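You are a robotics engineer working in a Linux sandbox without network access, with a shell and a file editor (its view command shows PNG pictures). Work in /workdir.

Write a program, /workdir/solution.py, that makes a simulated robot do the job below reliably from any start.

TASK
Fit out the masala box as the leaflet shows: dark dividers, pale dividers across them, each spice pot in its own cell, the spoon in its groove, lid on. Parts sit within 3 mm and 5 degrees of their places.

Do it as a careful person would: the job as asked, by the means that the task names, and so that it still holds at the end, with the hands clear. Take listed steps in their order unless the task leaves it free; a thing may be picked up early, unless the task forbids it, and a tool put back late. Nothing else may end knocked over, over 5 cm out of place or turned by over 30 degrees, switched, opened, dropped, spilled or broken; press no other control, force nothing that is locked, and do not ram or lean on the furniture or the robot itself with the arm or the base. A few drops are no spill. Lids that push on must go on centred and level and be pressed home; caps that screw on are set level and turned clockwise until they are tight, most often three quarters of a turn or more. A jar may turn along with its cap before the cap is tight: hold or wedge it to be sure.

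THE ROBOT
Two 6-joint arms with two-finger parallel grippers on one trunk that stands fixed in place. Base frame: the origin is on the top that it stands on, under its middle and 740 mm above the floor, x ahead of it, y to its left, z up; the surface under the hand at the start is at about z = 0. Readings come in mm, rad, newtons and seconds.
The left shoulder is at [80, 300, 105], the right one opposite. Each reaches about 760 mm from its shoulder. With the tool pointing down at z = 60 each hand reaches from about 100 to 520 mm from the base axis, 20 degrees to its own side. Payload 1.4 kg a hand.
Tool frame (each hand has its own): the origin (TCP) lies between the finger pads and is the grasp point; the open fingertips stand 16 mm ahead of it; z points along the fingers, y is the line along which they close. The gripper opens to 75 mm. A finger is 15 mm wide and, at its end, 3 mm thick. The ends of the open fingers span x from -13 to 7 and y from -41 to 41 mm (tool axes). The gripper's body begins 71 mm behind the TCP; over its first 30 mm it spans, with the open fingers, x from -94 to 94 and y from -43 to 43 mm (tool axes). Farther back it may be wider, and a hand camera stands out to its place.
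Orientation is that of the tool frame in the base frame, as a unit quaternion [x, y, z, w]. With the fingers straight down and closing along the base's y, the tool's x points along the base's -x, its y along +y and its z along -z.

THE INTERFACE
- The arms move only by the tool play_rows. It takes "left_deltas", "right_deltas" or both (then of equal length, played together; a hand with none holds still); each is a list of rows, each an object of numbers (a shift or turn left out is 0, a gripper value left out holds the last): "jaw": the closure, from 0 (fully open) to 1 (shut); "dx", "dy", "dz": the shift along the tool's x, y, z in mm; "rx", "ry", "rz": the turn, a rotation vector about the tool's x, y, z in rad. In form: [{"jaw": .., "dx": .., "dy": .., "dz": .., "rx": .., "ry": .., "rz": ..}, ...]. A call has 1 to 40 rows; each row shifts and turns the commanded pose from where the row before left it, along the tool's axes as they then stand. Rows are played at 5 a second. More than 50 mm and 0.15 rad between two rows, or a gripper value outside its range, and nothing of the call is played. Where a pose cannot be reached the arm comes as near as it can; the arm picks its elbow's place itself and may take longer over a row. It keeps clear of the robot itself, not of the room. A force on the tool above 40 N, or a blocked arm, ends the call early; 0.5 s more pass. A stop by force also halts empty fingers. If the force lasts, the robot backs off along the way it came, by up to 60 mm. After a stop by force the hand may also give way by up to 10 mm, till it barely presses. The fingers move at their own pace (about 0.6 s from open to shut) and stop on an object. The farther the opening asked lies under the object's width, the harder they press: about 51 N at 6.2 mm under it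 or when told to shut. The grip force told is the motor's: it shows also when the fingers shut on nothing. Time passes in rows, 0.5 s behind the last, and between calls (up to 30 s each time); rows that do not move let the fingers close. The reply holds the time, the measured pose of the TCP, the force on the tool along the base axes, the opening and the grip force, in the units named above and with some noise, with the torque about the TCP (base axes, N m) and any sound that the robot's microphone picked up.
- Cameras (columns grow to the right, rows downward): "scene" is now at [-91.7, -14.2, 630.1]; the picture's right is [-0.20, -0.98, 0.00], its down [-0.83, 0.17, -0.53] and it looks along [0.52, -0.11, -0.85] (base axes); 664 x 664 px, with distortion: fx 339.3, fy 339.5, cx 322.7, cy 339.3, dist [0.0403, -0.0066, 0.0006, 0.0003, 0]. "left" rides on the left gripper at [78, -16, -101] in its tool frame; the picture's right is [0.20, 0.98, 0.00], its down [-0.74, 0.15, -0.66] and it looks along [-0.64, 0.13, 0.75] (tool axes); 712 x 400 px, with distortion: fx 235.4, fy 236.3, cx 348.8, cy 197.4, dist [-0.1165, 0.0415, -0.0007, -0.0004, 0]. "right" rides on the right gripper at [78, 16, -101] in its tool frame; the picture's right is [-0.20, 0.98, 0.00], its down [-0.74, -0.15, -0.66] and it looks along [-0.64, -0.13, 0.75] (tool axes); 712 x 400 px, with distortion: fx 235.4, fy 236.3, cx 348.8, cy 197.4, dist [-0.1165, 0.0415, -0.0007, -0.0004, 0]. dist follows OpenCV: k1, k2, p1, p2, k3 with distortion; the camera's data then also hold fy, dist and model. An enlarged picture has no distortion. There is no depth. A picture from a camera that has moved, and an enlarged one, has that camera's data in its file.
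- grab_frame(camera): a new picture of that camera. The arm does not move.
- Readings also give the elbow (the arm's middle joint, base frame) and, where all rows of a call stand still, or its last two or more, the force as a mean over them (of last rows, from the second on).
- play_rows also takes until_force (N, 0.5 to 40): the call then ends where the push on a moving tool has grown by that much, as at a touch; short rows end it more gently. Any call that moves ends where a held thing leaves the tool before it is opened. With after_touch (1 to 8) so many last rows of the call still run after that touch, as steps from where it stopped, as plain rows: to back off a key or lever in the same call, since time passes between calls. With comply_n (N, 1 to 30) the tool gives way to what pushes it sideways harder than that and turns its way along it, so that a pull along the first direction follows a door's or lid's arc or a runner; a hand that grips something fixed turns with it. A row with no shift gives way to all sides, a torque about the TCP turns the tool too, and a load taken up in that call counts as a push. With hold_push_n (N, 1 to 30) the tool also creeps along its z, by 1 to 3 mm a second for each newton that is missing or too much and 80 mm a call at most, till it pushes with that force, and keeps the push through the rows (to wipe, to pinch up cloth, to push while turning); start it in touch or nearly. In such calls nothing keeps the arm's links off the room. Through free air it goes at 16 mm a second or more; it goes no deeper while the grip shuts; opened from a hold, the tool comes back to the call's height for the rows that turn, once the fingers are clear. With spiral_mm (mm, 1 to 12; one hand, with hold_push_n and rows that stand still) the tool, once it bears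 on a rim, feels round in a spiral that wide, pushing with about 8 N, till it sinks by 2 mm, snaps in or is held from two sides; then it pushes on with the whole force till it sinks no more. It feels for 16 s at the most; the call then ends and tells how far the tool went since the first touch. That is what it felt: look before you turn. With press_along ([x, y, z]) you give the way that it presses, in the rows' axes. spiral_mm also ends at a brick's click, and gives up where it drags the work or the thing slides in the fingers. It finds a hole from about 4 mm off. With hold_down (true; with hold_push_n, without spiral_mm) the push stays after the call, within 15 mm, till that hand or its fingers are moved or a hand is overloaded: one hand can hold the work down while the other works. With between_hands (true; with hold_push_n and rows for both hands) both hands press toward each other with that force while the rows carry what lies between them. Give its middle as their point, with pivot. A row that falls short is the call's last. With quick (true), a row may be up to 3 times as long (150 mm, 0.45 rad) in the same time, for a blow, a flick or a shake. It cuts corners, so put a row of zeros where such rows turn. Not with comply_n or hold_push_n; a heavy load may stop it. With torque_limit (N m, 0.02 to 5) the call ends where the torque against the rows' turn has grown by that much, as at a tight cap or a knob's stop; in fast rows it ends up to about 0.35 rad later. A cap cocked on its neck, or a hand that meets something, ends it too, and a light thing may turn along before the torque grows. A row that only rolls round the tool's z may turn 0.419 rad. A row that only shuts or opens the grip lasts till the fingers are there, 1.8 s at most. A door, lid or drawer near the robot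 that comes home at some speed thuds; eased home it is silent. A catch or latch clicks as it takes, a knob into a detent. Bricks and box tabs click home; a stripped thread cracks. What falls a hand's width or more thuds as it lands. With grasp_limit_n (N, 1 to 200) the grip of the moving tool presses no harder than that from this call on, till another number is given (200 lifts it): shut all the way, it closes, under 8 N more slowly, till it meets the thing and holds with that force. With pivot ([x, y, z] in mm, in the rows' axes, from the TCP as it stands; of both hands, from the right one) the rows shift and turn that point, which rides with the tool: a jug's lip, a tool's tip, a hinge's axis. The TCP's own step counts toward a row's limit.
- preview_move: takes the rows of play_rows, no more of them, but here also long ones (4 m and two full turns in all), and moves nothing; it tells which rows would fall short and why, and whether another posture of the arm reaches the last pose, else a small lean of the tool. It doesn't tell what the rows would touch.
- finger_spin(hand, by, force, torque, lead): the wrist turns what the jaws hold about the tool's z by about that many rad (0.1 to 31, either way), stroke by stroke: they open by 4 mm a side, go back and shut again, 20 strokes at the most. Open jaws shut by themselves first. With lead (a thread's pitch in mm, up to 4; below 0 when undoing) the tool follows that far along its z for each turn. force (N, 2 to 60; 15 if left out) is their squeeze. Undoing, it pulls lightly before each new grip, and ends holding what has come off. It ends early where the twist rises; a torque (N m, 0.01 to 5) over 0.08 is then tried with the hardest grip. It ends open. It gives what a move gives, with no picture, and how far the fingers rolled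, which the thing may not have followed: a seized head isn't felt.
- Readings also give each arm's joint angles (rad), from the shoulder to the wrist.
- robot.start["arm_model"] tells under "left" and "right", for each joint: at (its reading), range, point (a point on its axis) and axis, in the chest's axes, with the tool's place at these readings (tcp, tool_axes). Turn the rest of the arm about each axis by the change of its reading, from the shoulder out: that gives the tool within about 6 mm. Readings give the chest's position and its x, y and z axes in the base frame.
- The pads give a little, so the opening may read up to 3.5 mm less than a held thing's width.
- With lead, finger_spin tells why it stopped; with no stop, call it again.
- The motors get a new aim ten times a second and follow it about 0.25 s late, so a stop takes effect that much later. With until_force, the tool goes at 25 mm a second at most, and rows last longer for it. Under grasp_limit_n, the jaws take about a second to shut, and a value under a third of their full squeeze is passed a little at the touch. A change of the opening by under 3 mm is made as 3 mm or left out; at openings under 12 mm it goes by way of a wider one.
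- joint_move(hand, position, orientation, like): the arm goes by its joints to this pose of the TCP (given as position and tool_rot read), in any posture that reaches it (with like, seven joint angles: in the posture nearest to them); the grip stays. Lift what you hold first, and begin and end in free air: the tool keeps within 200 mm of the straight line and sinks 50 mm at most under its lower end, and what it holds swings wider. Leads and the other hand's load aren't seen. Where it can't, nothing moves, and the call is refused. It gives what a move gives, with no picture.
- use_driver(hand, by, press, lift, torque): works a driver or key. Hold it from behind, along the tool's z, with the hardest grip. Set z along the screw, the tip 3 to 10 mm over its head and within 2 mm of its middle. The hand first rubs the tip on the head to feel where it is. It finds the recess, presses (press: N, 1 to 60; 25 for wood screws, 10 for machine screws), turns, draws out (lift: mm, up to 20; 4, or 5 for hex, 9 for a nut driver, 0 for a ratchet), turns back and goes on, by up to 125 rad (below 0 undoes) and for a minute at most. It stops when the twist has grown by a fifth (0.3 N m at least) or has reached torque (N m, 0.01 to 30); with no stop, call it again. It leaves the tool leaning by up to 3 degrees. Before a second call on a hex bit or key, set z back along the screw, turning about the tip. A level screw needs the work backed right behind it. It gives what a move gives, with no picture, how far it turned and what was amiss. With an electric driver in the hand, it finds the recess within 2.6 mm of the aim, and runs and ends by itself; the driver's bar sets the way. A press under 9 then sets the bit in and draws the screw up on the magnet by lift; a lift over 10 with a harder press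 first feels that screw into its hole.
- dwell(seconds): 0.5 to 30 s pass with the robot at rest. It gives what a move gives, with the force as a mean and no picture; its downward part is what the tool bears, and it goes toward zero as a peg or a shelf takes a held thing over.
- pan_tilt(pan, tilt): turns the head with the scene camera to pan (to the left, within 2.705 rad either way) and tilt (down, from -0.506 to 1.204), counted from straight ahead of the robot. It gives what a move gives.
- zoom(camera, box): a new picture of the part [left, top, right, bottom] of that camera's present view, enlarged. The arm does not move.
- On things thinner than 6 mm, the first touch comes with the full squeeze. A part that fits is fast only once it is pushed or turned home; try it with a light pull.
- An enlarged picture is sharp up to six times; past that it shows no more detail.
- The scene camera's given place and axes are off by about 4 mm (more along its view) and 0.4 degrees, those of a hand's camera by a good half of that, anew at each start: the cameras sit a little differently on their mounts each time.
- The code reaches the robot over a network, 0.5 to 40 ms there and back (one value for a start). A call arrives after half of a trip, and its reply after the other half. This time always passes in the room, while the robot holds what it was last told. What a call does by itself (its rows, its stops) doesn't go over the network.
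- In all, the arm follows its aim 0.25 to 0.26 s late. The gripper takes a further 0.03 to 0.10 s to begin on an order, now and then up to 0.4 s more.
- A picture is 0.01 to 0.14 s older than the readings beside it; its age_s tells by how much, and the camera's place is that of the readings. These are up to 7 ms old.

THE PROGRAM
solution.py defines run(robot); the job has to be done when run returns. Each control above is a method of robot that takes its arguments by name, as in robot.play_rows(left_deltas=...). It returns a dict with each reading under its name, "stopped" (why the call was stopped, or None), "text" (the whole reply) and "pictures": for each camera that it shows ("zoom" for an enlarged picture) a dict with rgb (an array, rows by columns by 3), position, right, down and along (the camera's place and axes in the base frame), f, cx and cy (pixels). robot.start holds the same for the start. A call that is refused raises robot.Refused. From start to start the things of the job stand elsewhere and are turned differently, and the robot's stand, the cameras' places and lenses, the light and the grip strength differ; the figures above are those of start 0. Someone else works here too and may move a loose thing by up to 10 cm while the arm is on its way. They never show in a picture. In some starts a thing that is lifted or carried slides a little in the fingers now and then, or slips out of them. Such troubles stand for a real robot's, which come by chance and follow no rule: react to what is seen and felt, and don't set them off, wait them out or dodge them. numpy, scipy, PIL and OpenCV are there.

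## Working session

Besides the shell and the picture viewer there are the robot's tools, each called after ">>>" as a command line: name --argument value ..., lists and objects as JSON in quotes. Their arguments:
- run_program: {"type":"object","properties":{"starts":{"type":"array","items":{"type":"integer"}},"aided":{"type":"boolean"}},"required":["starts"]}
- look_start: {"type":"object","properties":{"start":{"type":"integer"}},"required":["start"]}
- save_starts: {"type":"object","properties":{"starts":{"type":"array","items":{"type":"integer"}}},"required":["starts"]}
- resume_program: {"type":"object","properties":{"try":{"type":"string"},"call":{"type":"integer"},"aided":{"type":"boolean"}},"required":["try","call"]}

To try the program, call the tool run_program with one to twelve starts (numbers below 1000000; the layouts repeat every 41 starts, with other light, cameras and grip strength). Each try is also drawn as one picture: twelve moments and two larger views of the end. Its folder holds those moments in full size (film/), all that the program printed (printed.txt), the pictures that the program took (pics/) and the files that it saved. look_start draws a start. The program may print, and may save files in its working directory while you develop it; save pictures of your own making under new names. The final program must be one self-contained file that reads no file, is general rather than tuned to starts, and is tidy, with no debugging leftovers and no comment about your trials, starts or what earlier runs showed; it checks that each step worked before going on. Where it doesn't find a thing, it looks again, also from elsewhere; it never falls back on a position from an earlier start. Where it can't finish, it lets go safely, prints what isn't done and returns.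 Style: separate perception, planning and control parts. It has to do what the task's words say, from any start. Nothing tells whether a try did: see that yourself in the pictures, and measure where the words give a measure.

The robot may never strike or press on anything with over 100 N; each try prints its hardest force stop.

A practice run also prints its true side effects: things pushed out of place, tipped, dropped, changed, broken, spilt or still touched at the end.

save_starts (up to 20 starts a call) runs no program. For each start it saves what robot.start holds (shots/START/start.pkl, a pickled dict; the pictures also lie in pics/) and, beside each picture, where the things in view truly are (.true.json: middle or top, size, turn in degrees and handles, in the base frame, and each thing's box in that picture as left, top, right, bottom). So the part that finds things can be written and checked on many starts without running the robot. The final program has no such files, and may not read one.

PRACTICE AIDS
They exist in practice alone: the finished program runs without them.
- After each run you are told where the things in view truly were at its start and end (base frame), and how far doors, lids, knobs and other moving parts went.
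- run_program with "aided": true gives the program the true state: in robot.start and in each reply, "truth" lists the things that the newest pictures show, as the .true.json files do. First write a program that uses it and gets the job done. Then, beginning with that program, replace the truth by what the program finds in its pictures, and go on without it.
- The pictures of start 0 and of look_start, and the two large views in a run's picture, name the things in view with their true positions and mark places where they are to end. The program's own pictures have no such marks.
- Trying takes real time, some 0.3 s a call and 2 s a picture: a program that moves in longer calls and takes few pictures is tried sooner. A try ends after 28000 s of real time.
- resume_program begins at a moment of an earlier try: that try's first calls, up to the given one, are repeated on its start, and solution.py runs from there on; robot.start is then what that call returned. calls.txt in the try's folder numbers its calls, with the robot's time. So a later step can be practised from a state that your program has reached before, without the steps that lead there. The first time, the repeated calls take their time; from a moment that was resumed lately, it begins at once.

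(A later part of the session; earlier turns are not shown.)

```bash
cd /workdir/dev; cat s/80_job.py
```

```text
# ======================================================================================
# The job
# ======================================================================================

class Job:
    # Sideways offsets for one try after another at putting a thing in, in units of its play.
    NUDGES = ((0, 0), (0, 0), (0.9, 0), (-0.9, 0), (0, 0.9), (0, -0.9))
    ATTEMPTS, ROUNDS = 7, 3

    def __init__(self, robot):
        self.world = World()
        self.arms = {hand: Arm(hand, robot.start, self.world.estimate) for hand in HANDS}
        self.eyes = Eyes(robot, self.arms, self.world)
        self.planner = Planner(self.world, self.arms)
        self.hands = Hands(robot, self.arms, self.planner)
        self.troubled, self.targets = False, {}

    # ---- getting to know the table ----

    def prepare(self):
        for arm in self.arms.values():
            self.eyes.calibrate_mount(arm.camera)
        self.eyes.survey(self.eyes.overview())
        self.search(self.world.things)

    def park(self):
        for arm in sorted(self.arms.values(), key=lambda arm: arm.pose[2, 3]):
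            if self.world.load(arm):
                self.hands.travel(arm, self.planner.aside(arm))
            elif not arm.parked:
                self.hands.travel(arm, arm.park)

    def visit(self, arm, stances, most):
        """Takes an empty hand to so many of these stances as it can reach, and yields at each."""
        for q in stances:
            if most and self.hands.can_reach(arm, q):
                self.hands.travel(arm, q, FULL_OPENING)
                most -= 1
                yield

    def lookouts(self, things):
        """Yields pictures from ever other places in which to look for these things."""
        self.park()
        for pan in (0, 0.4, -0.4):
            yield self.eyes.overview(pan)
        if not any(self.world.load(arm) for arm in self.arms.values()):
            last_seen = [thing.last_seen[:3, 3] for thing in things if not thing.known and thing.last_seen is not None]
            for arm, point in self.planner.sweep(last_seen):
                for _ in self.visit(arm, self.planner.viewpoints(arm, point), 1):
                    yield self.eyes.picture(arm.camera)

    def search(self, things):
        """Looks round until these things are known. Returns those that were not found."""
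        if not all(thing.known for thing in things):
            for view in self.lookouts(things):
                self.eyes.survey(view)
                if all(thing.known for thing in things):
                    break
        return [thing for thing in things if not thing.known]

    def take_stock(self):
        """Checks from afar that all that stands on the table is still where it was, and looks for what is not."""
        self.park()
        whole = self.eyes.overview()
        for thing in self.world.standing():
            if self.eyes.shown(whole, thing) > 0.7 and self.eyes.locate(self.eyes.look(whole.source, thing), thing) is None:
                log(f'   gone {thing.name}')
                self.world.lose(thing)
        self.eyes.survey(whole)
        self.troubled = False

    def calibrate(self, arm):
        if not arm.calibrated:
            done = 0
            for _ in self.visit(arm, self.planner.viewpoints(arm, self.world.box.pose[:3, 3]), 5):
                done += self.eyes.calibrate_arm(arm.camera)
                if done == 3:
                    break
            arm.calibrated = True

    def sight(self, arm, stand, view=None, nudged=0.2):
        """Where the hand's camera sees a thing that stands on the table and may have been nudged."""
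        stand.nudged(nudged)
        seen = self.eyes.locate(view or self.eyes.look(arm.camera, stand), stand)
        if seen is None:
            self.world.lose(stand)
            raise Trouble(f"the {stand.name} is not where it was")
        return seen

    # ---- taking ----

    def look_closer(self, thing):
        """Has the nearer hand's camera overlook a thing, which tells how high it lies."""
        arm, point = self.planner.sweep([thing.pose[:3, 3]])[0]
        self.calibrate(arm)
        for _ in self.visit(arm, self.planner.viewpoints(arm, point), 1):
            self.sight(arm, thing)

    def choose(self, thing, target):
        """The planner's best transfer among those that the robot says it can make."""
        if thing.astray:
            self.look_closer(thing)
        for _ in range(20):
            transfer = self.planner.next_transfer(thing, self.world.box, target)
            arm, hover = transfer.arm, HANDLING[thing.kind].hover + 10
            if not arm.calibrated:
                self.calibrate(arm)
            elif not self.hands.can_work(arm, thing.pose @ transfer.grip, PICK_HOVER):
                self.planner.bar(arm, thing.pose @ transfer.grip)
            elif not self.hands.can_work(arm, transfer.goal @ transfer.grip, hover):
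                self.planner.bar(arm, transfer.goal @ transfer.grip)
            else:
                return transfer
        raise Trouble(f"no arm can get at the {thing.name}")

    def grasp(self, thing, transfer, tool):
        """Brings the open fingers down round a thing and shuts them. A pose where they can't get down is barred."""
        arm = transfer.arm
        try:
            if not self.hands.go(arm, tool, 10) or arm.pose[2, 3] - tool[2, 3] > 8:
                raise Trouble(f"the fingers do not get down to the {thing.name}")
            self.hands.settle(arm, tool, 1.5, 1.8, 1.5, 3)
        except Trouble:
            self.planner.bar(arm, tool)
            raise
        self.hands.jaws(arm, 0)
        if abs(arm.opening + 1 - (POT_HEIGHT if transfer.endwise else HANDLING[thing.kind].width)) > 3:
            self.hands.jaws(arm, approach_opening(thing))
            raise Trouble(f"the fingers missed the {thing.name}")

    def take(self, thing, transfer):
        arm, how = transfer.arm, HANDLING[thing.kind]
        stand, place = (thing, UPRIGHT) if thing.base is None else (thing.base, thing.place)
        near = how.holds[0][1] + 10 + 20 * np.sin(lean_of(thing.pose) / 2)
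        self.hands.travel_over(arm, thing.pose @ transfer.grip, PICK_HOVER, approach_opening(thing))
        at = self.sight(arm, stand) @ place
        self.hands.go(arm, over(at @ transfer.grip, near))
        at = self.sight(arm, stand) @ place
        self.hands.settle(arm, over(at @ transfer.grip, near), 1.5, 6, 1.5)
        self.grasp(thing, transfer, at @ transfer.grip)
        if thing.kind != "pot":
            at = self.sight(arm, stand, self.eyes.picture(arm.camera), 1.5) @ place
        stand.nudged(1.0)
        thing.gripped = inv(arm.pose) @ at if transfer.endwise else centred(thing, inv(arm.pose) @ at)
        thing.put(arm, thing.gripped)
        self.hands.lift(arm, PICK_HOVER + SAG)
        self.check_grip(arm)

    def lost_grip(self, arm):
        """Whether the hand's load has slipped out; it is then no longer known."""
        thing = self.world.load(arm)
        lost = thing is not None and arm.opening < 0.45 * HANDLING[thing.kind].width
        if lost:
            self.world.lose(thing)
        return lost

    def check_grip(self, arm):
        if self.lost_grip(arm):
            raise Trouble(f"the load slipped out of the {arm.hand} hand")

    # ---- setting down ----

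    def measure(self, thing, transfer, nudged=0.2):
        """Finds how the thing sits in the hand; returns its place as the hand's camera sees that."""
        arm = transfer.arm
        self.check_grip(arm)
        view = self.eyes.picture(arm.camera)
        self.eyes.in_hand(view, thing)
        return self.sight(arm, transfer.base, view, nudged) @ transfer.target

    def line_up(self, thing, transfer, offset, play, tries=3):
        """Holds the thing at about this offset from its place; returns that place as the hand sees it."""
        for attempt in range(tries + 1):
            goal = self.measure(thing, transfer)
            beside, above = misfit(thing, thing.pose, goal @ offset)
            level = lean_of(inv(goal) @ thing.pose) < (2 if thing.kind in ("pot", "spoon") else 0.9) * DEG
            log(f'   line {v6(inv(goal) @ thing.pose)} beside {beside:.1f}')
            if attempt == tries or beside < play and level and -4 < above < 5:
                return goal
            spare = np.clip(above, -2, 3) if attempt else 0
            self.hands.go(transfer.arm, goal @ offset @ shift(z=spare) @ inv(thing.place))

    def sink(self, thing, transfer, goal, height, limit):
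        """Lowers the thing to this height over the goal, wiggling it if it stays above the limit.

        Returns its place as the hand then sees it, or None if it did not come down.
        """
        arm = transfer.arm
        home = self.hands.aim_for(arm, goal @ shift(z=(inv(goal) @ thing.pose)[2, 3]) @ inv(thing.place))
        down = raised(home, height - (inv(goal) @ thing.pose)[2, 3])
        self.hands.play(arm, straight(home, down, 3.0) + [down])
        for wiggles in (1, 2, 0):
            goal = self.measure(thing, transfer, 1.0)
            above = misfit(thing, thing.pose, goal)[1]
            log(f'   sink to {height}: over {above:.1f} limit {limit} off {v6(inv(goal) @ thing.pose)} F {arm.force}')
            if above < limit or not wiggles:
                return goal if above < limit else None
            back = goal @ inv(grounded(inv(goal) @ thing.pose)) @ inv(goal)
            turn = 0 if thing.kind == "pot" else 0.4 * DEG * wiggles
            self.hands.wiggle(arm, raised(back @ arm.aim, -1.5), thing.place, 0.8 + 0.5 * wiggles, turn)

    def centre(self, thing, transfer, goal):
        """Slides a thing that has room in its place to the middle of it."""
        for _ in range(3):
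            off = grounded(inv(goal) @ thing.pose)
            log(f'   centre {v6(inv(goal) @ thing.pose)}')
            if np.hypot(*off[:2, 3]) < 1.1:
                return
            aim = raised(pose(None, -goal[:3, :3] @ off[:3, 3]) @ transfer.arm.aim, 0.7)
            self.hands.play(transfer.arm, [aim, aim])
            goal = self.measure(thing, transfer, 0.5)

    def insert(self, thing, transfer):
        arm, how = transfer.arm, HANDLING[thing.kind]
        if how.hover > how.entry + 12:
            goal = self.line_up(thing, transfer, shift(z=how.hover + 8), 4, 2)
            self.hands.go(arm, goal @ shift(z=how.entry + 6) @ inv(thing.place), 8)
        for nudge in self.NUDGES:
            aside = shift(*np.multiply(nudge, how.play))
            goal = self.line_up(thing, transfer, aside @ shift(z=how.entry + 6), how.play)
            above = arm.aim
            goal = self.sink(thing, transfer, goal @ aside, how.entry - 7, how.entry - 2)
            if goal is not None:
                goal = self.sink(thing, transfer, goal, -3, how.seated)
            if goal is not None:
                if thing.kind in ("pot", "spoon"):
                    self.centre(thing, transfer, goal)
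                return
            self.hands.play(arm, straight(arm.aim, above, 6) + [above])
        raise Trouble(f"the {thing.name} does not go in")

    def set_down(self, thing, transfer):
        """Puts what the hand holds into the box."""
        arm, how = transfer.arm, HANDLING[thing.kind]
        self.hands.travel_over(arm, transfer.goal @ inv(thing.place), how.hover + 10)
        thing.haunts.append((transfer.base, transfer.target))
        self.insert(thing, transfer)
        self.check_grip(arm)
        self.hands.jaws(arm, how.release)
        thing.put(transfer.base, transfer.target)
        self.hands.lift(arm, PICK_HOVER)
        self.inspect(arm, thing)

    def set_aside(self, thing, transfer):
        """Puts what the hand holds on the table."""
        arm, how = transfer.arm, HANDLING[thing.kind]
        self.hands.travel_over(arm, transfer.goal @ inv(thing.place), how.hover + 10)
        self.check_grip(arm)
        self.eyes.in_hand(self.eyes.picture(arm.camera), thing)
        tool = transfer.goal @ inv(thing.place)
        self.hands.go(arm, over(tool, 12))
        self.hands.settle(arm, over(tool, 12), 3, 3, 2)
        self.hands.go(arm, raised(tool, -3), 4)
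        self.check_grip(arm)
        self.hands.jaws(arm, how.approach)
        thing.stand(grounded(transfer.goal), 3)
        self.hands.lift(arm, PICK_HOVER)
        if lean_of(transfer.goal) > 5 * DEG:  # it has tipped over or rolled
            self.world.lose(thing)

    def unload(self, arm):
        """Sets the hand's load on any free spot."""
        thing = self.world.load(arm)
        for transfer in itertools.islice(self.planner.landings(arm, thing, inv(thing.place)), 8):
            if self.hands.can_work(arm, transfer.goal @ transfer.grip, PICK_HOVER):
                return self.set_aside(thing, transfer)
        raise Trouble(f"there is no room to put down the {thing.name}")

    def inspect(self, arm, thing):
        """Measures how a thing lies in the box."""
        view = self.eyes.picture(arm.camera)
        box = self.sight(arm, self.world.box, view, 1.0)
        seen = self.eyes.in_base(view, thing, box @ thing.place)
        if seen is None:
            self.world.lose(thing)
            raise Trouble(f"the {thing.name} does not show in its place")
        log(f'   inspect {thing.name} {v6(inv(box @ thing.place) @ seen)}')
        thing.put(self.world.box, inv(box) @ seen)

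    def review(self, things):
        """Measures from afar, with the hands out of the way, how these things lie in the box."""
        if self.search([self.world.box]):
            raise Trouble("the box cannot be found")
        self.park()
        view = self.eyes.look(self.eyes.overview().source, self.world.box)
        box = self.eyes.locate(view, self.world.box)
        for thing in things:
            if box is not None and thing.base is self.world.box:
                seen = self.eyes.in_base(view, thing, box @ thing.place)
                if seen is not None:
                    log(f'   review {thing.name} {v6(inv(box @ thing.place) @ seen)}')
                    place = inv(box) @ seen
                    agree = np.linalg.norm(place[:3, 3] - thing.place[:3, 3]) < 2.5 and lean_of(thing.place) < 3 * DEG
                    thing.put(self.world.box, between(thing.place, place, 0.6) if agree else place)

    # ---- the whole of it ----

    def back_off(self):
        """Lifts the hands clear of the things, wherever a trouble has left them."""
        self.troubled = True
        for arm in self.arms.values():
            if arm.pose[2, 3] < 100:
                with suppress(Trouble):
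                    self.hands.lift(arm, 100 - arm.pose[2, 3])
            self.lost_grip(arm)

    def bring(self, thing, target):
        """Brings one part to its place in the box, starting afresh after each trouble."""
        box, transfer, failures, within = self.world.box, None, 0, CLOSE
        for _ in range(self.ATTEMPTS):
            try:
                if self.troubled:
                    self.take_stock()
                if self.search([box, thing]) or in_place(thing, box, target, within):
                    break
                if not isinstance(thing.base, Arm):
                    transfer, failures, within = self.choose(thing, target), 0, ROUGHLY
                    self.take(thing, transfer)
                if failures > 1 and thing.kind in ("pot", "lid"):
                    self.unload(transfer.arm)
                elif transfer.base is None:
                    self.set_aside(thing, transfer)
                else:
                    self.set_down(thing, transfer)
            except Trouble:
                failures += 1
                self.back_off()
        if isinstance(thing.base, Arm):
            raise Trouble(f"the {thing.name} could not be set down")

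    def complete(self, placings):
        """Brings each part to its target. One that fails is tried again after the others."""
        box = self.world.box
        self.targets.update(placings)
        for _ in range(self.ROUNDS):
            left = [(thing, target) for thing, target in placings if not in_place(thing, box, target, CLOSE)]
            if not left:
                return
            for thing, target in left:
                checkpoint(self, thing.name)
                self.bring(thing, target)
            try:
                self.review([thing for thing, _ in placings])
            except Trouble:
                self.back_off()
        if not all(in_place(thing, box, target, ROUGHLY) for thing, target in placings):
            raise Trouble("not all parts could be brought to their places")

    def fit_out(self):
        """The leaflet's steps, in their order."""
        world = self.world
        for kind, slots in SLOTS.items():
            if self.search([world.box, world.rack]):
                raise Trouble("the box or the divider rack cannot be found")
            self.complete(self.planner.pairing([divider for divider in world.dividers if divider.kind == kind], slots))
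        self.complete([(world.pots[colour], cell) for colour, cell in CELLS.items()])
        self.complete([(world.spoon, GROOVE)])
        self.complete([(world.lid, LID_ON)])

    def clear_hands(self):
        """Puts down what a hand still holds and takes both hands out of the way."""
        for _ in range(3):
            try:
                for arm in self.arms.values():
                    if self.world.load(arm):
                        self.unload(arm)
                return self.park()
            except Trouble:
                self.back_off()
        print("The hands could not be cleared.")

    def undone(self):
        """The names of the parts that are not in their places."""
        return [thing.name for thing in self.world.things if thing.kind in HANDLING
                and not (thing in self.targets and in_place(thing, self.world.box, self.targets[thing], ALLOWED))]


def run(robot):
    job = Job(robot)
    try:
        job.prepare()
        job.fit_out()
    except Trouble as trouble:
        print(f"Stopped: {trouble}.")
        job.back_off()
    job.clear_hands()
    undone = job.undone()
    print(f"Not in place: {', '.join(undone)}." if undone else "The masala box is fitted out.")
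```

```bash
cd /workdir/dev; awk '/checkpoint|CHECK|state/ && /yellow/ {f=1} f' ../runs/028_start134/log.txt | head -5 | cut -c1-200; grep -n "yellow" ../runs/028_start134/log.txt | cut -c1-220 | head -70
```

```text
== checkpoint call 250 yellow pot
>> bring yellow pot 
>> choose yellow pot 
#251 t=0.0 preview_move ok
#252 t=0.0 preview_move ok
157:   colour yellow [  50.8 -128.5  -21.8] gaps 0.9 8.3
525:== checkpoint call 250 yellow pot
526:>> bring yellow pot 
527:>> choose yellow pot 
530:>> take yellow pot [right tilt 0 cost 4.6]
532:   TRUTH yellow turmeric pot [144.0, -370.0, 21.0] -> [169.0, -367.0, 21.0] yaw -160.0->-161.0 tilt 0
536:   TRUTH yellow turmeric pot [173.0, -367.0, 21.0] -> [203.0, -363.0, 21.0] yaw -162.0->-163.0 tilt 0
542:!! TROUBLE the yellow pot is not where it was
643:   astray yellow pot 0.82 273 [ 201.6 -369.6   13.6] lean 0 True truth [([203.0, -363.0, 21.0], 0)]
644:>> choose yellow pot 
645:>> look_closer yellow pot
654:!! TROUBLE the yellow pot is not where it was
754:   astray yellow pot 0.82 273 [ 201.6 -369.6   13.7] lean 0 True truth [([203.0, -363.0, 21.0], 0)]
755:>> choose yellow pot 
756:>> look_closer yellow pot
765:!! TROUBLE the yellow pot is not where it was
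865:   astray yellow pot 0.82 274 [ 201.  -369.    14.8] lean 0 True truth [([203.0, -363.0, 21.0], 0)]
866:>> choose yellow pot 
867:>> look_closer yellow pot
876:!! TROUBLE the yellow pot is not where it was
976:   astray yellow pot 0.82 273 [ 201.6 -369.6   13.6] lean 0 True truth [([203.0, -363.0, 21.0], 0)]
977:>> choose yellow pot 
978:>> look_closer yellow pot
987:!! TROUBLE the yellow pot is not where it was
1087:   astray yellow pot 0.81 273 [ 201.  -369.    14.8] lean 0 True truth [([203.0, -363.0, 21.0], 0)]
1088:>> choose yellow pot 
1089:>> look_closer yellow pot
1098:!! TROUBLE the yellow pot is not where it was
1198:   astray yellow pot 0.81 273 [ 201.7 -369.9   13.1] lean 0 True truth [([203.0, -363.0, 21.0], 0)]
1199:>> choose yellow pot 
1200:>> look_closer yellow pot
1209:!! TROUBLE the yellow pot is not where it was
1311:   astray yellow pot 0.81 273 [ 201.  -369.    14.9] lean 0 True truth [([203.0, -363.0, 21.0], 0)]
2089:== checkpoint call 797 yellow pot
2090:>> bring yellow pot 
2091:>> choose yellow pot 
2092:>> look_closer yellow pot
2101:!! TROUBLE the yellow pot is not where it was
2124:   colour yellow [  53.5 -124.7  -14. ] gaps 0.5 8.1
2125:>> choose yellow pot 
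2128:>> take yellow pot [right tilt 8 cost 6.8]
2136:>> grasp yellow pot [right tilt 8 cost 6.8] 
2141:>> set_down yellow pot [right tilt 8 cost 6.8]
2144:   HELD yellow pot moved [-3.9 -4.5  0.6] tilt 1 z 102.0
2145:>> insert yellow pot [right tilt 8 cost 6.8]
2219:>> inspect right yellow pot
2225:   inspect yellow pot [-0.1 -0.1 -0.3 -0.   0.1 -0. ]
2236:   review yellow pot [ 0.6  0.2 -0.1  0.2 -0.2 -0. ]
2447:END yellow turmeric pot [454.0, -208.0, 27.0] -45.0 0
```

```bash
cd /workdir/dev; cat s/50_eyes.py
```

```text
# ======================================================================================
# Perception: the cameras at work
# ======================================================================================

class SceneCamera:
    """The camera on the head. Its unknowns tell how far its given pose is off."""

    name, arm, play = "scene", None, spread(0.3, 0.02)

    def __init__(self, picture, estimate):
        self.lens, self.given, self.estimate = Lens(picture), camera_pose(picture), estimate
        self.unknowns = estimate.add(np.r_[3, 3, 5, np.full(3, 0.3 * DEG)])

    @property
    def pose(self):
        return self.given @ twist(self.estimate.values[self.unknowns])


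class HandCamera:
    """The camera on a hand. Its unknowns are those of the arm; its play is what they cannot explain."""

    play = spread(1.2, 0.2)

    def __init__(self, picture, arm):
        self.name, self.arm, self.unknowns = arm.hand, arm, arm.model.unknowns
        self.lens, self.mount = Lens(picture), inv(arm.reading) @ camera_pose(picture)

    @property
    def pose(self):
        return self.arm.pose @ self.mount


class FingerOutline:
    """The open fingers' silhouette as their own camera sees it, in the tool's frame."""

    CORNERS = np.array([(-39.0, 0.8, -29.4), (-3.15, -1.4, 10.2), (7.0, -0.65, 12.6), (8.8, 1.5, 12.7),
                        (8.9, 6.3, -14.6), (9.15, 17.3, -41.5)])

    def __init__(self, opening):
        points, tangents = [], []
        for a, b, count in zip(self.CORNERS, self.CORNERS[1:], (32, 6, 2, 20, 24)):
            for side in (np.array([1, 1, 1]), np.array([1, -1, 1])):
                points.append((a + np.linspace(0.12, 0.88, count)[:, None] * (b - a) + (0, opening / 2, 0)) * side)
                tangents.append(np.tile((b - a) * side, (count, 1)))
        self.points, self.tangents = np.vstack(points), np.vstack(tangents)

    def outline(self, eye):
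        return self.points, self.tangents

    def hides(self, eye, points, skin):
        return np.zeros(len(points), bool)


def cover_ball(view, centre, radius):
    way = centre - view.camera[:3, 3]
    across = np.cross(way, (0.01, 0.02, 1))
    across /= np.linalg.norm(across)
    view.cover(centre + circle(radius, 0, 12)[:, :2] @ (across, np.cross(way, across) / np.linalg.norm(way)), 1)


class Eyes:
    """Takes pictures and keeps the world's things, and the arms' models, in step with them."""

    # The least score at which each kind of thing counts as seen where nothing was known of it.
    ENOUGH = {"leaflet": 0.7, "box": 0.56, "lid": 0.58, "rack": 0.55, "rest": 0.5, "pot": 0.55,
              "spoon": 0.45, "dark": 0.5, "pale": 0.5}
    # By how much a fit has to be better before a part counts as having left the pose that it should have.
    CLEARLY = {"lid": 0.06, "pot": 0.05, "spoon": 0.13, "dark": 0.08, "pale": 0.08}
    # How much farther from the camera the round and tall parts show, against the box's edges, than they are.
    SEEM_FARTHER = {"lid": 0.55, "pot": 0.7, "spoon": 0.4}
    # Turns of a thing that its pattern on the map leaves open.
    LOOKALIKES = {"box": (0, 90, 180, 270), "rest": (0, 180)}
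    # Ever wider searches round a known place: beside it, in height, in lean, and by how much ENOUGH is eased.
    WIDENINGS = ((0.5, 0.3, 0.1, 0.2), (5, 3, 0.7, 0.14), (13, 6, 1.5, 0.05))

    def __init__(self, robot, arms, world):
        self.robot, self.arms, self.world, self.estimate = robot, arms, world, world.estimate
        picture = robot.start["pictures"]["scene"]
        self.scene = SceneCamera(picture, self.estimate)
        self.head = self.home = tuple(robot.start["head pan, tilt"])
        self.table_chroma = None
        self.table_chroma, self.brightness = table_colour(self._view(self.scene, picture))
        world.widen_table(TopView(self._view(self.scene, picture), 0, self.brightness).table_points())

    # ---- pictures ----

    def _view(self, camera, picture):
        if camera is self.scene:
            camera.given = camera_pose(picture)
        view = View(picture, camera, self.table_chroma)
        for arm in self.arms.values():
            tool, fingers = arm.pose, finger_points(arm.opening)
            for side in (-1, 1):
                view.cover(apply(tool, fingers[fingers[:, 1] * side > 0]), view.lens.f[0] / 120)
            if arm is camera.arm:
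                view.cover(apply(tool, grid((-94, -40, 20), (-50, 0, 50), (-56, -100))))
                continue
            body = body_balls(arm.hand)
            balls = [*np.c_[apply(tool, body[:, :3]), body[:, 3]], *arm_balls(arm.hand, arm.q),
                     *((*BASES[arm.hand][:2], z, 48) for z in (40, 100))]
            for *centre, radius in balls:
                cover_ball(view, np.array(centre), radius)
        return view

    def overview(self, pan=0.0):
        """A picture from the head, turned by this angle from where it first looked."""
        head = (self.home[0] + pan, self.home[1])
        if head != self.head:
            self.robot.pan_tilt(pan=head[0], tilt=head[1])
            self.head = head
            self.estimate.loosen(self.scene.unknowns, np.r_[np.ones(3), np.full(3, 0.1 * DEG)])
        return self.picture(self.scene)

    def picture(self, camera):
        return self._view(camera, self.robot.grab_frame(camera=camera.name)["pictures"][camera.name])

    def close_up(self, camera, points, most=6.0):
        """An enlarged picture of the region round these points."""
        lens = camera.lens
        pixels = np.clip(lens.pixels(apply(inv(camera.pose), points)), 0, lens.size - 1)
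        low, high = pixels.min(0), pixels.max(0)
        size = lens.size * np.clip(((high - low + 8) / lens.size).max(), 1 / most, 0.99)
        corner = np.clip((low + high - size) / 2, 0, lens.size - 1 - size)
        box = [int(value) for value in (*corner, *(corner + size))]
        return self._view(camera, self.robot.zoom(camera=camera.name, box=box)["pictures"]["zoom"])

    def look(self, camera, thing):
        """A picture of a thing, enlarged if the thing is small or far."""
        if camera is self.scene or thing.kind in ("pot", "rest", "spoon"):
            return self.close_up(camera, self._extent(thing, thing.pose, 20))
        return self.picture(camera)

    def _extent(self, thing, at, margin):
        corners = np.vstack([apply(T, shape.corners) for shape, T in self.world.group(thing)])
        return apply(at, grid(*zip(corners.min(0) - (margin, margin, 0), corners.max(0) + (margin, margin, 0))))

    def shown(self, view, thing):
        """The share of a thing's outline that nothing else should hide in this view."""
        points = apply(thing.pose, thing.shape.points[::7])
        hidden = hidden_by(self.world.around(thing), view.camera[:3, 3], points)
        return np.mean(view.open_at(view.project(points)) & ~hidden)

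    # ---- from fits to the estimate ----

    def _play(self, camera, at):
        carry = adjoint(inv(at) @ camera.pose)
        return carry @ camera.play @ carry.T

    def _doubt(self, camera, thing=None, at=None):
        """The covariance of the pose at which a camera should see a thing, or else a fixed pose."""
        if thing is None:
            return self.estimate.doubt(lambda: inv(camera.pose) @ at, camera.unknowns) + self._play(camera, at)
        return (self.estimate.doubt(lambda: inv(camera.pose) @ thing.pose, camera.unknowns + thing.unknowns)
                + self._play(camera, thing.pose))

    def _learn(self, view, thing, fit, slop=0.0):
        """Takes in a fit of a thing that stands on the table. Returns its pose as the camera sees it then."""
        camera, seen = view.source, inv(view.camera) @ fit.pose
        along_sight = np.r_[inv(seen)[:3, 3], 0, 0, 0] * 0.6 / thing.radius
        noise = (fit.noise + self._play(camera, fit.pose) + np.outer(along_sight, along_sight)
                 + spread(slop, (0.5, 0.5, 30) if thing.kind == "pot" else 0.05 + 0.2 * slop))
        sighting = (lambda: inv(camera.pose) @ thing.pose, camera.unknowns + thing.unknowns, seen, noise)
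        if self.estimate.surprise(*sighting) > 25:
            thing.nudged(20)
        self.estimate.learn(*sighting)
        view.camera = camera.pose
        return view.camera @ seen

    def _seen(self, fit, thing, least=60, ease=0.0):
        return fit.score >= self.ENOUGH[thing.kind] - ease and fit.count >= least

    # ---- calibration ----

    def calibrate_mount(self, camera):
        """Finds how a camera sits on its hand from where the open fingers show. Returns whether that worked."""
        arm = camera.arm
        fingers, carry = FingerOutline(arm.opening), adjoint(camera.mount)
        views = [self.picture(camera), self.close_up(camera, apply(arm.pose, fingers.points))]
        for view in views:
            view.covered[:] = 0
        fit = Fit(views, alone(fingers), arm.pose, carry @ spread((2, 2, 3.5), 0.25) @ carry.T, starts=300)
        if fit.score > 0.6:
            camera.mount = inv(fit.pose) @ camera.pose
        return fit.score > 0.6

    def calibrate_arm(self, camera):
        """Teaches an arm's model from one view of all that stands on the table. Returns whether that worked."""
        box, leaflet, view = self.world.box, self.world.leaflet, self.picture(camera)
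        parts = [(shape, inv(box.pose) @ T) for shape, T in self.world.around(leaflet)]
        others = [(leaflet.shape, leaflet.pose)] if leaflet.known else []
        fit = Fit([view], parts, box.pose, self._doubt(camera, box), others, starts=400)
        if fit.score < 0.5 or fit.count < 300:
            return False
        self._learn(view, box, fit, slop=0.5)
        return True

    # ---- searching ----

    def survey(self, view):
        """Looks in one view for all that stands on the table and is not known."""
        brightness = self._table_brightness(view)
        if view.source is self.scene:
            self.world.widen_table(TopView(view, 0, brightness).table_points())
        for thing in (self.world.box, self.world.leaflet, self.world.lid, self.world.rack, self.world.rest):
            self._search_haunts(view, thing)
            if not thing.known:
                self._search(view, thing, brightness)
                view.camera = view.source.pose
        if any(pot.place is None for pot in self.world.pots.values()):
            self._search_pots(view, brightness)
        for thing in self.world.things:
            self._search_haunts(view, thing)
            loose = thing.place is None or thing.base is self.world.rest and not thing.known
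            if loose and thing.kind in ("pot", "spoon", "lid") and thing.last_seen is not None:
                self._search_astray(view, thing, brightness)

    def _table_brightness(self, view):
        bare = (view.foreign < 0.05) & (view.covered == 0)
        return np.median(view.logs[bare, 1]) if bare.sum() > 2000 else self.brightness

    def _unexplained(self, top):
        """Where on a map there is room for something that is not known yet."""
        points = top.points.reshape(-1, 3)
        free = self.world.inside_table(points) > 0
        for shape, T in self.world.around():
            local = apply(inv(T), points[free])
            outside = np.maximum(shape.bounds[0] - local, local - shape.bounds[1])[:, :2].max(1)
            free[free] = outside > (-20 if shape is LEAFLET else 5)
        return free.reshape(top.open.shape)

    def _search(self, view, thing, brightness):
        camera, (height, pattern) = view.source, pattern_of(thing, self.world)
        top = TopView(view, height, brightness)
        upright = pose(ry(LEAFLET_LEAN if thing.kind == "leaflet" else 0))
        places = top.places(pattern, self._unexplained(top))
        if thing.last_seen is not None and view.open_at(view.project(thing.last_seen[:3, 3])):
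            places.insert(0, grounded(thing.last_seen))
        for place in places:
            near = view if thing.kind == "leaflet" else self.close_up(camera, self._extent(thing, place, 25))
            guesses = [place @ flat(0, 0, turn * DEG) @ upright for turn in self.LOOKALIKES.get(thing.kind, (0,))]
            fit = max((Fit([near], self.world.group(thing), guess,
                           spread((7, 7, 1), (0.2, 0.2, 3.5)) + self._doubt(camera, at=guess), self.world.around(thing))
                       for guess in guesses), key=lambda fit: fit.score)
            if self._seen(fit, thing, 150) and not self.world.taken(thing, grounded(fit.pose)):
                if thing.kind == "leaflet":
                    thing.put(None, grounded(fit.pose @ inv(upright)) @ upright)
                else:
                    thing.stand(grounded(fit.pose), 30)
                    self._learn(near, thing, fit)
                return

    def _search_pots(self, view, brightness):
        camera, pots = view.source, self.world.pots
        top = TopView(view, POT_HEIGHT, brightness)
        top.open &= ~hidden_by(self.world.around(), view.camera[:3, 3], top.points.reshape(-1, 3)).reshape(top.open.shape)
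        found = []
        for place in top.discs(self._unexplained(top), sum(not pot.known for pot in pots.values()) + 5):
            if not all(pot.known for pot in pots.values()) and all(apart(place, other) > 45 for other in found):
                near = self.close_up(camera, apply(place, grid((-50, 50), (-50, 50), (0, POT_HEIGHT))), 5)
                cov = spread((4, 4, 1), (0.2, 0.2, 0.01)) + self._doubt(camera, at=place)
                fit = Fit([near], alone(POT), place, cov, self.world.around())
                colour = band_colour(near, fit.pose, self.world.around())
                if fit.score >= self.ENOUGH["pot"] and fit.count > 80 and colour is not None:
                    found.append(fit.pose)
                    pot = pots.get(colour_name(colour))
                    if pot is not None and not pot.known:
                        pot.stand(grounded(fit.pose), 30)
                        self._learn(near, pot, fit)

    def _search_haunts(self, view, thing):
        """Looks for a lost part where it has lain before or was about to be put."""
        for base, place in reversed(thing.haunts):
            if thing.place is None and base.known and self.shown(view, base) > 0.5:
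                near = self.look(view.source, base)
                at = self.locate(near, base)
                seen = None if at is None else self.in_base(near, thing, at @ place)
                if seen is not None:
                    thing.put(base, inv(at) @ seen)

    def _search_astray(self, view, thing, brightness):
        """Looks round where a pot, the spoon or the lid was last seen for it to lie any way, on anything."""
        others, leaflet, eye = self.world.around(), self.world.leaflet, view.camera[:3, 3]
        if thing.kind == "pot":
            colour, size, heights, room = POT_COLOURS[thing.name.split()[0]], 12, (26, 56), 50
        else:
            colour, size, heights, room = (KNOB_COLOUR, 5, (80,), 170) if thing.kind == "lid" else (SPOON_COLOUR, 7, (14,), 110)
        top = TopView(view, np.mean(heights), brightness)
        weights = np.exp(-0.5 * (np.linalg.norm((top.points - thing.last_seen[:3, 3])[..., :2], axis=-1) / 200) ** 2)
        weights *= np.where(self._unexplained(top), 1.0, 0.6)
        if leaflet.known:
            behind = eye + 2 * (top.points.reshape(-1, 3) - eye)
            weights *= np.where(hidden_by([(leaflet.shape, leaflet.pose)], eye, behind), 0.3, 1.0).reshape(weights.shape)
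        for point in top.patches(colour, self.table_chroma, size, weights, 3):
            near = self.close_up(view.source, point + grid((-room, room), (-room, room), (-25, 25)), 5)
            fit = fit_any_way(near, thing, [view.slid(point, z) for z in heights], others)
            middle = apply(fit.pose, thing.shape.bounds.mean(0))
            apart_from_all = all(shape.distance(apply(inv(T), middle[None]))[0] > 5 for shape, T in others)
            log(f'   astray {thing.name} {fit.score:.2f} {fit.count} {middle} lean {lean_of(fit.pose) / DEG:.0f} {apart_from_all} truth {[(t["centre"], t["tilt"]) for t in truth(thing.name.split()[0])]}')
            if fit.score > 0.6 and fit.count > 100 and apart_from_all:
                thing.stand(fit.pose, 15, astray=True)
                self._learn(near, thing, fit)
                return

    # ---- measuring what is known ----

    def locate(self, view, thing):
        """The pose at which a camera sees a thing that stands on the table, or None.

        It is off by what the arm's model is off, so the hand reaches it all the better.
        """
        parts, others = self.world.group(thing), self.world.around(thing)
        if thing.kind == "rack":  # its dividers lean this way or that
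            parts, others = parts[:1], others + [(shape, thing.pose @ T) for shape, T in parts[1:]]
        doubt, best = self._doubt(view.source, thing), None
        for beside, height, lean, ease in self.WIDENINGS:
            turn = 0.01 if thing.kind == "pot" else beside / thing.radius / DEG
            wider = spread((beside, beside, height), (lean, lean, turn))
            fit = Fit([view], parts, thing.pose, doubt + wider, others, int(120 + 30 * beside))
            neighbour = any(shape is thing.shape and np.linalg.norm((T - fit.pose)[:3, 3]) < 20 for shape, T in others)
            if self._seen(fit, thing, ease=ease) and not neighbour and (best is None or fit.score > best.score + 0.03):
                best = fit
            if best is not None and (best.score > max(self.ENOUGH[thing.kind], thing.score - 0.04) or beside > 1):
                thing.score = best.score
                return self._learn(view, thing, best)
        return None

    def _either(self, view, thing, guess, narrow, wide):
        """Fits a single part twice. Returns the narrow fit, and the wide one if that is clearly better, else None."""
        fit, wider = (Fit([view], alone(thing.shape), guess, cov, self.world.around(thing), starts)
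                      for cov, starts in ((narrow, 60), (narrow + wide, 250)))
        back = (view.camera - guess)[:2, 3]
        nearer = shift(*back * self.SEEM_FARTHER.get(thing.kind, 0) / max(np.hypot(*back), 20))
        fit.pose, wider.pose = nearer @ fit.pose, nearer @ wider.pose
        better = wider.score * min(1.0, wider.count / max(fit.count, 1)) ** 0.5 > fit.score + self.CLEARLY[thing.kind]
        if better: log(f'   SLID {v6(inv(fit.pose) @ wider.pose)}')
        return fit, (wider if better else None)

    def in_base(self, view, thing, guess):
        """The pose of a part that should lie in or on another at this guess, or None."""
        if thing.kind in SLOTS:
            fit = Fit([view], alone(thing.shape), guess, spread((0.6, 0.6, 0.5), (1.5, 0.3, 0.3)), self.world.around(thing))
            return guess if self._seen(fit, thing, 30) else None
        if thing.kind != "lid" and view.source is not self.scene:
            view = self.close_up(view.source, self._extent(thing, guess, 5))
        spin = 0.01 if thing.kind == "pot" else 1.0
        fit, wider = self._either(view, thing, guess, spread((1.5, 1.5, 0.2), (0.2, 0.2, spin)),
                                  spread((2, 2, 5), (4, 4, 2 * spin)))
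        if wider and change(guess, wider.pose)[2] > -1:  # nothing lies lower than its place
            fit = wider
        return fit.pose if self._seen(fit, thing, 30, 0.1 * (thing.kind == "lid")) else None

    def in_hand(self, view, thing):
        """Finds how a thing sits between the fingers, also if it has slid there. Returns whether it shows."""
        arm, carry = thing.base, adjoint(inv(thing.gripped) @ shift(z=9))
        spin = spread(0, (0, 0, 1.0 if thing.kind == "lid" else 0.0))
        slide = carry @ spread((5, 0.01, 5), (0.01, 7, 0.01)) @ carry.T + 16 * spin
        guess, firm = arm.pose @ thing.gripped, spread((1.0, 0.4, 1.0), (0.7, 1.0, 0.5))
        if thing.kind in SLOTS:
            ends = apply(thing.pose, thing.shape.corners)
            near_end = ends[apply(inv(arm.pose), ends)[:, 0] > 0]
            view = self.close_up(arm.camera, np.vstack([near_end, apply(arm.pose, grid((0, 75), (-12, 12), (-10, 10)))]))
            firm = spread((0.5, 0.35, 0.4), 0.5)
        elif thing.kind == "lid":
            guess = thing.pose
        else:
            view = self.close_up(arm.camera, self._extent(thing, thing.pose, 3))
        fit, slid = self._either(view, thing, guess, carry @ firm @ carry.T + spin, slide)
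        if not self._seen(slid or fit, thing, 30):
            return False
        thing.put(arm, inv(arm.pose) @ (slid or fit).pose)
        if slid:
            thing.gripped = thing.place
        return True
```

```bash
cd /workdir/dev; sed -n 525,660p ../runs/028_start134/log.txt | grep -v "^   fit\|^   pattern\|^   place" | cut -c1-200 | head -90
```

```text
== checkpoint call 250 yellow pot
>> bring yellow pot 
>> choose yellow pot 
#251 t=0.0 preview_move ok
#252 t=0.0 preview_move ok
>> take yellow pot [right tilt 0 cost 4.6]
#253 t=0.0 preview_move ok
   TRUTH yellow turmeric pot [144.0, -370.0, 21.0] -> [169.0, -367.0, 21.0] yaw -160.0->-161.0 tilt 0
#254 t=240.7 play_rows r n=28 jaw=[0.0]  p=[ 164.6 -387.3   94.6] F=[2.3 0.3 3.8] op=75.1 g=0.1
#255 t=0.0 zoom ['right', [200, 42, 477, 198]]
   TRUTH yellow turmeric pot [173.0, -367.0, 21.0] -> [203.0, -363.0, 21.0] yaw -162.0->-163.0 tilt 0
#256 t=242.1 play_rows r n=3 jaw=[]  p=[ 148.1 -377.6   69.9] F=[ 1.6 -1.   1. ] op=75.1 g=0.0
#257 t=0.0 zoom ['right', [184, 49, 489, 220]]
!! TROUBLE the yellow pot is not where it was
>> back_off 
#258 t=243.9 play_rows r n=4 jaw=[]  p=[ 147.6 -377.1   96.5] F=[ 0.1 -0.4 -0.9] op=75.1 g=0.0
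>> take_stock 
>> park 
#259 t=0.0 preview_move ok
#260 t=250.3 play_rows r n=29 jaw=[]  p=[ 318.3 -298.4  503.5] F=[ 1.3  2.8 -1.6] op=75.1 g=0.1
#261 t=0.0 grab_frame ['scene']
#262 t=0.0 zoom ['scene', [285, 229, 396, 340]]
#263 t=0.0 zoom ['scene', [350, 187, 472, 309]]
#264 t=0.0 zoom ['scene', [220, 255, 331, 366]]
#265 t=0.0 zoom ['scene', [304, 268, 414, 379]]
#266 t=0.0 zoom ['scene', [161, 345, 272, 456]]
#267 t=0.0 zoom ['scene', [394, 248, 504, 358]]
#268 t=0.0 zoom ['scene', [201, 313, 311, 424]]
#269 t=0.0 zoom ['scene', [240, 317, 351, 428]]
#270 t=0.0 zoom ['scene', [286, 295, 397, 406]]
#271 t=0.0 zoom ['scene', [172, 274, 283, 384]]
#272 t=0.0 zoom ['scene', [156, 205, 267, 316]]
#273 t=0.0 zoom ['scene', [158, 229, 269, 340]]
#274 t=0.0 zoom ['scene', [285, 264, 418, 396]]
#275 t=0.0 zoom ['scene', [302, 260, 435, 392]]
#276 t=0.0 zoom ['scene', [150, 204, 283, 337]]
#277 t=0.0 zoom ['scene', [306, 314, 439, 447]]
#278 t=0.0 zoom ['scene', [37, 453, 170, 585]]
#279 t=0.0 zoom ['scene', [152, 228, 285, 361]]
#280 t=0.0 zoom ['scene', [330, 245, 463, 377]]
   astray yellow pot 0.82 273 [ 201.6 -369.6   13.6] lean 0 True truth [([203.0, -363.0, 21.0], 0)]
>> choose yellow pot 
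>> look_closer yellow pot
>> calibrate right
#281 t=0.0 preview_move ok
#282 t=0.0 preview_move ok
#283 t=267.3 play_rows r n=16 jaw=[0.0]  p=[ 263.2 -400.3  201.5] F=[ 2.5 -3.5  4.9] op=75.1 g=0.0
#284 t=0.0 zoom ['right', [240, 0, 404, 92]]
!! TROUBLE the yellow pot is not where it was
>> back_off 
>> take_stock 
>> park 
#285 t=0.0 preview_move ok
#286 t=271.6 play_rows r n=17 jaw=[]  p=[ 319.9 -298.   505. ] F=[-0.3  0.1 -5.7] op=75.1 g=0.0
#287 t=0.0 grab_frame ['scene']
```

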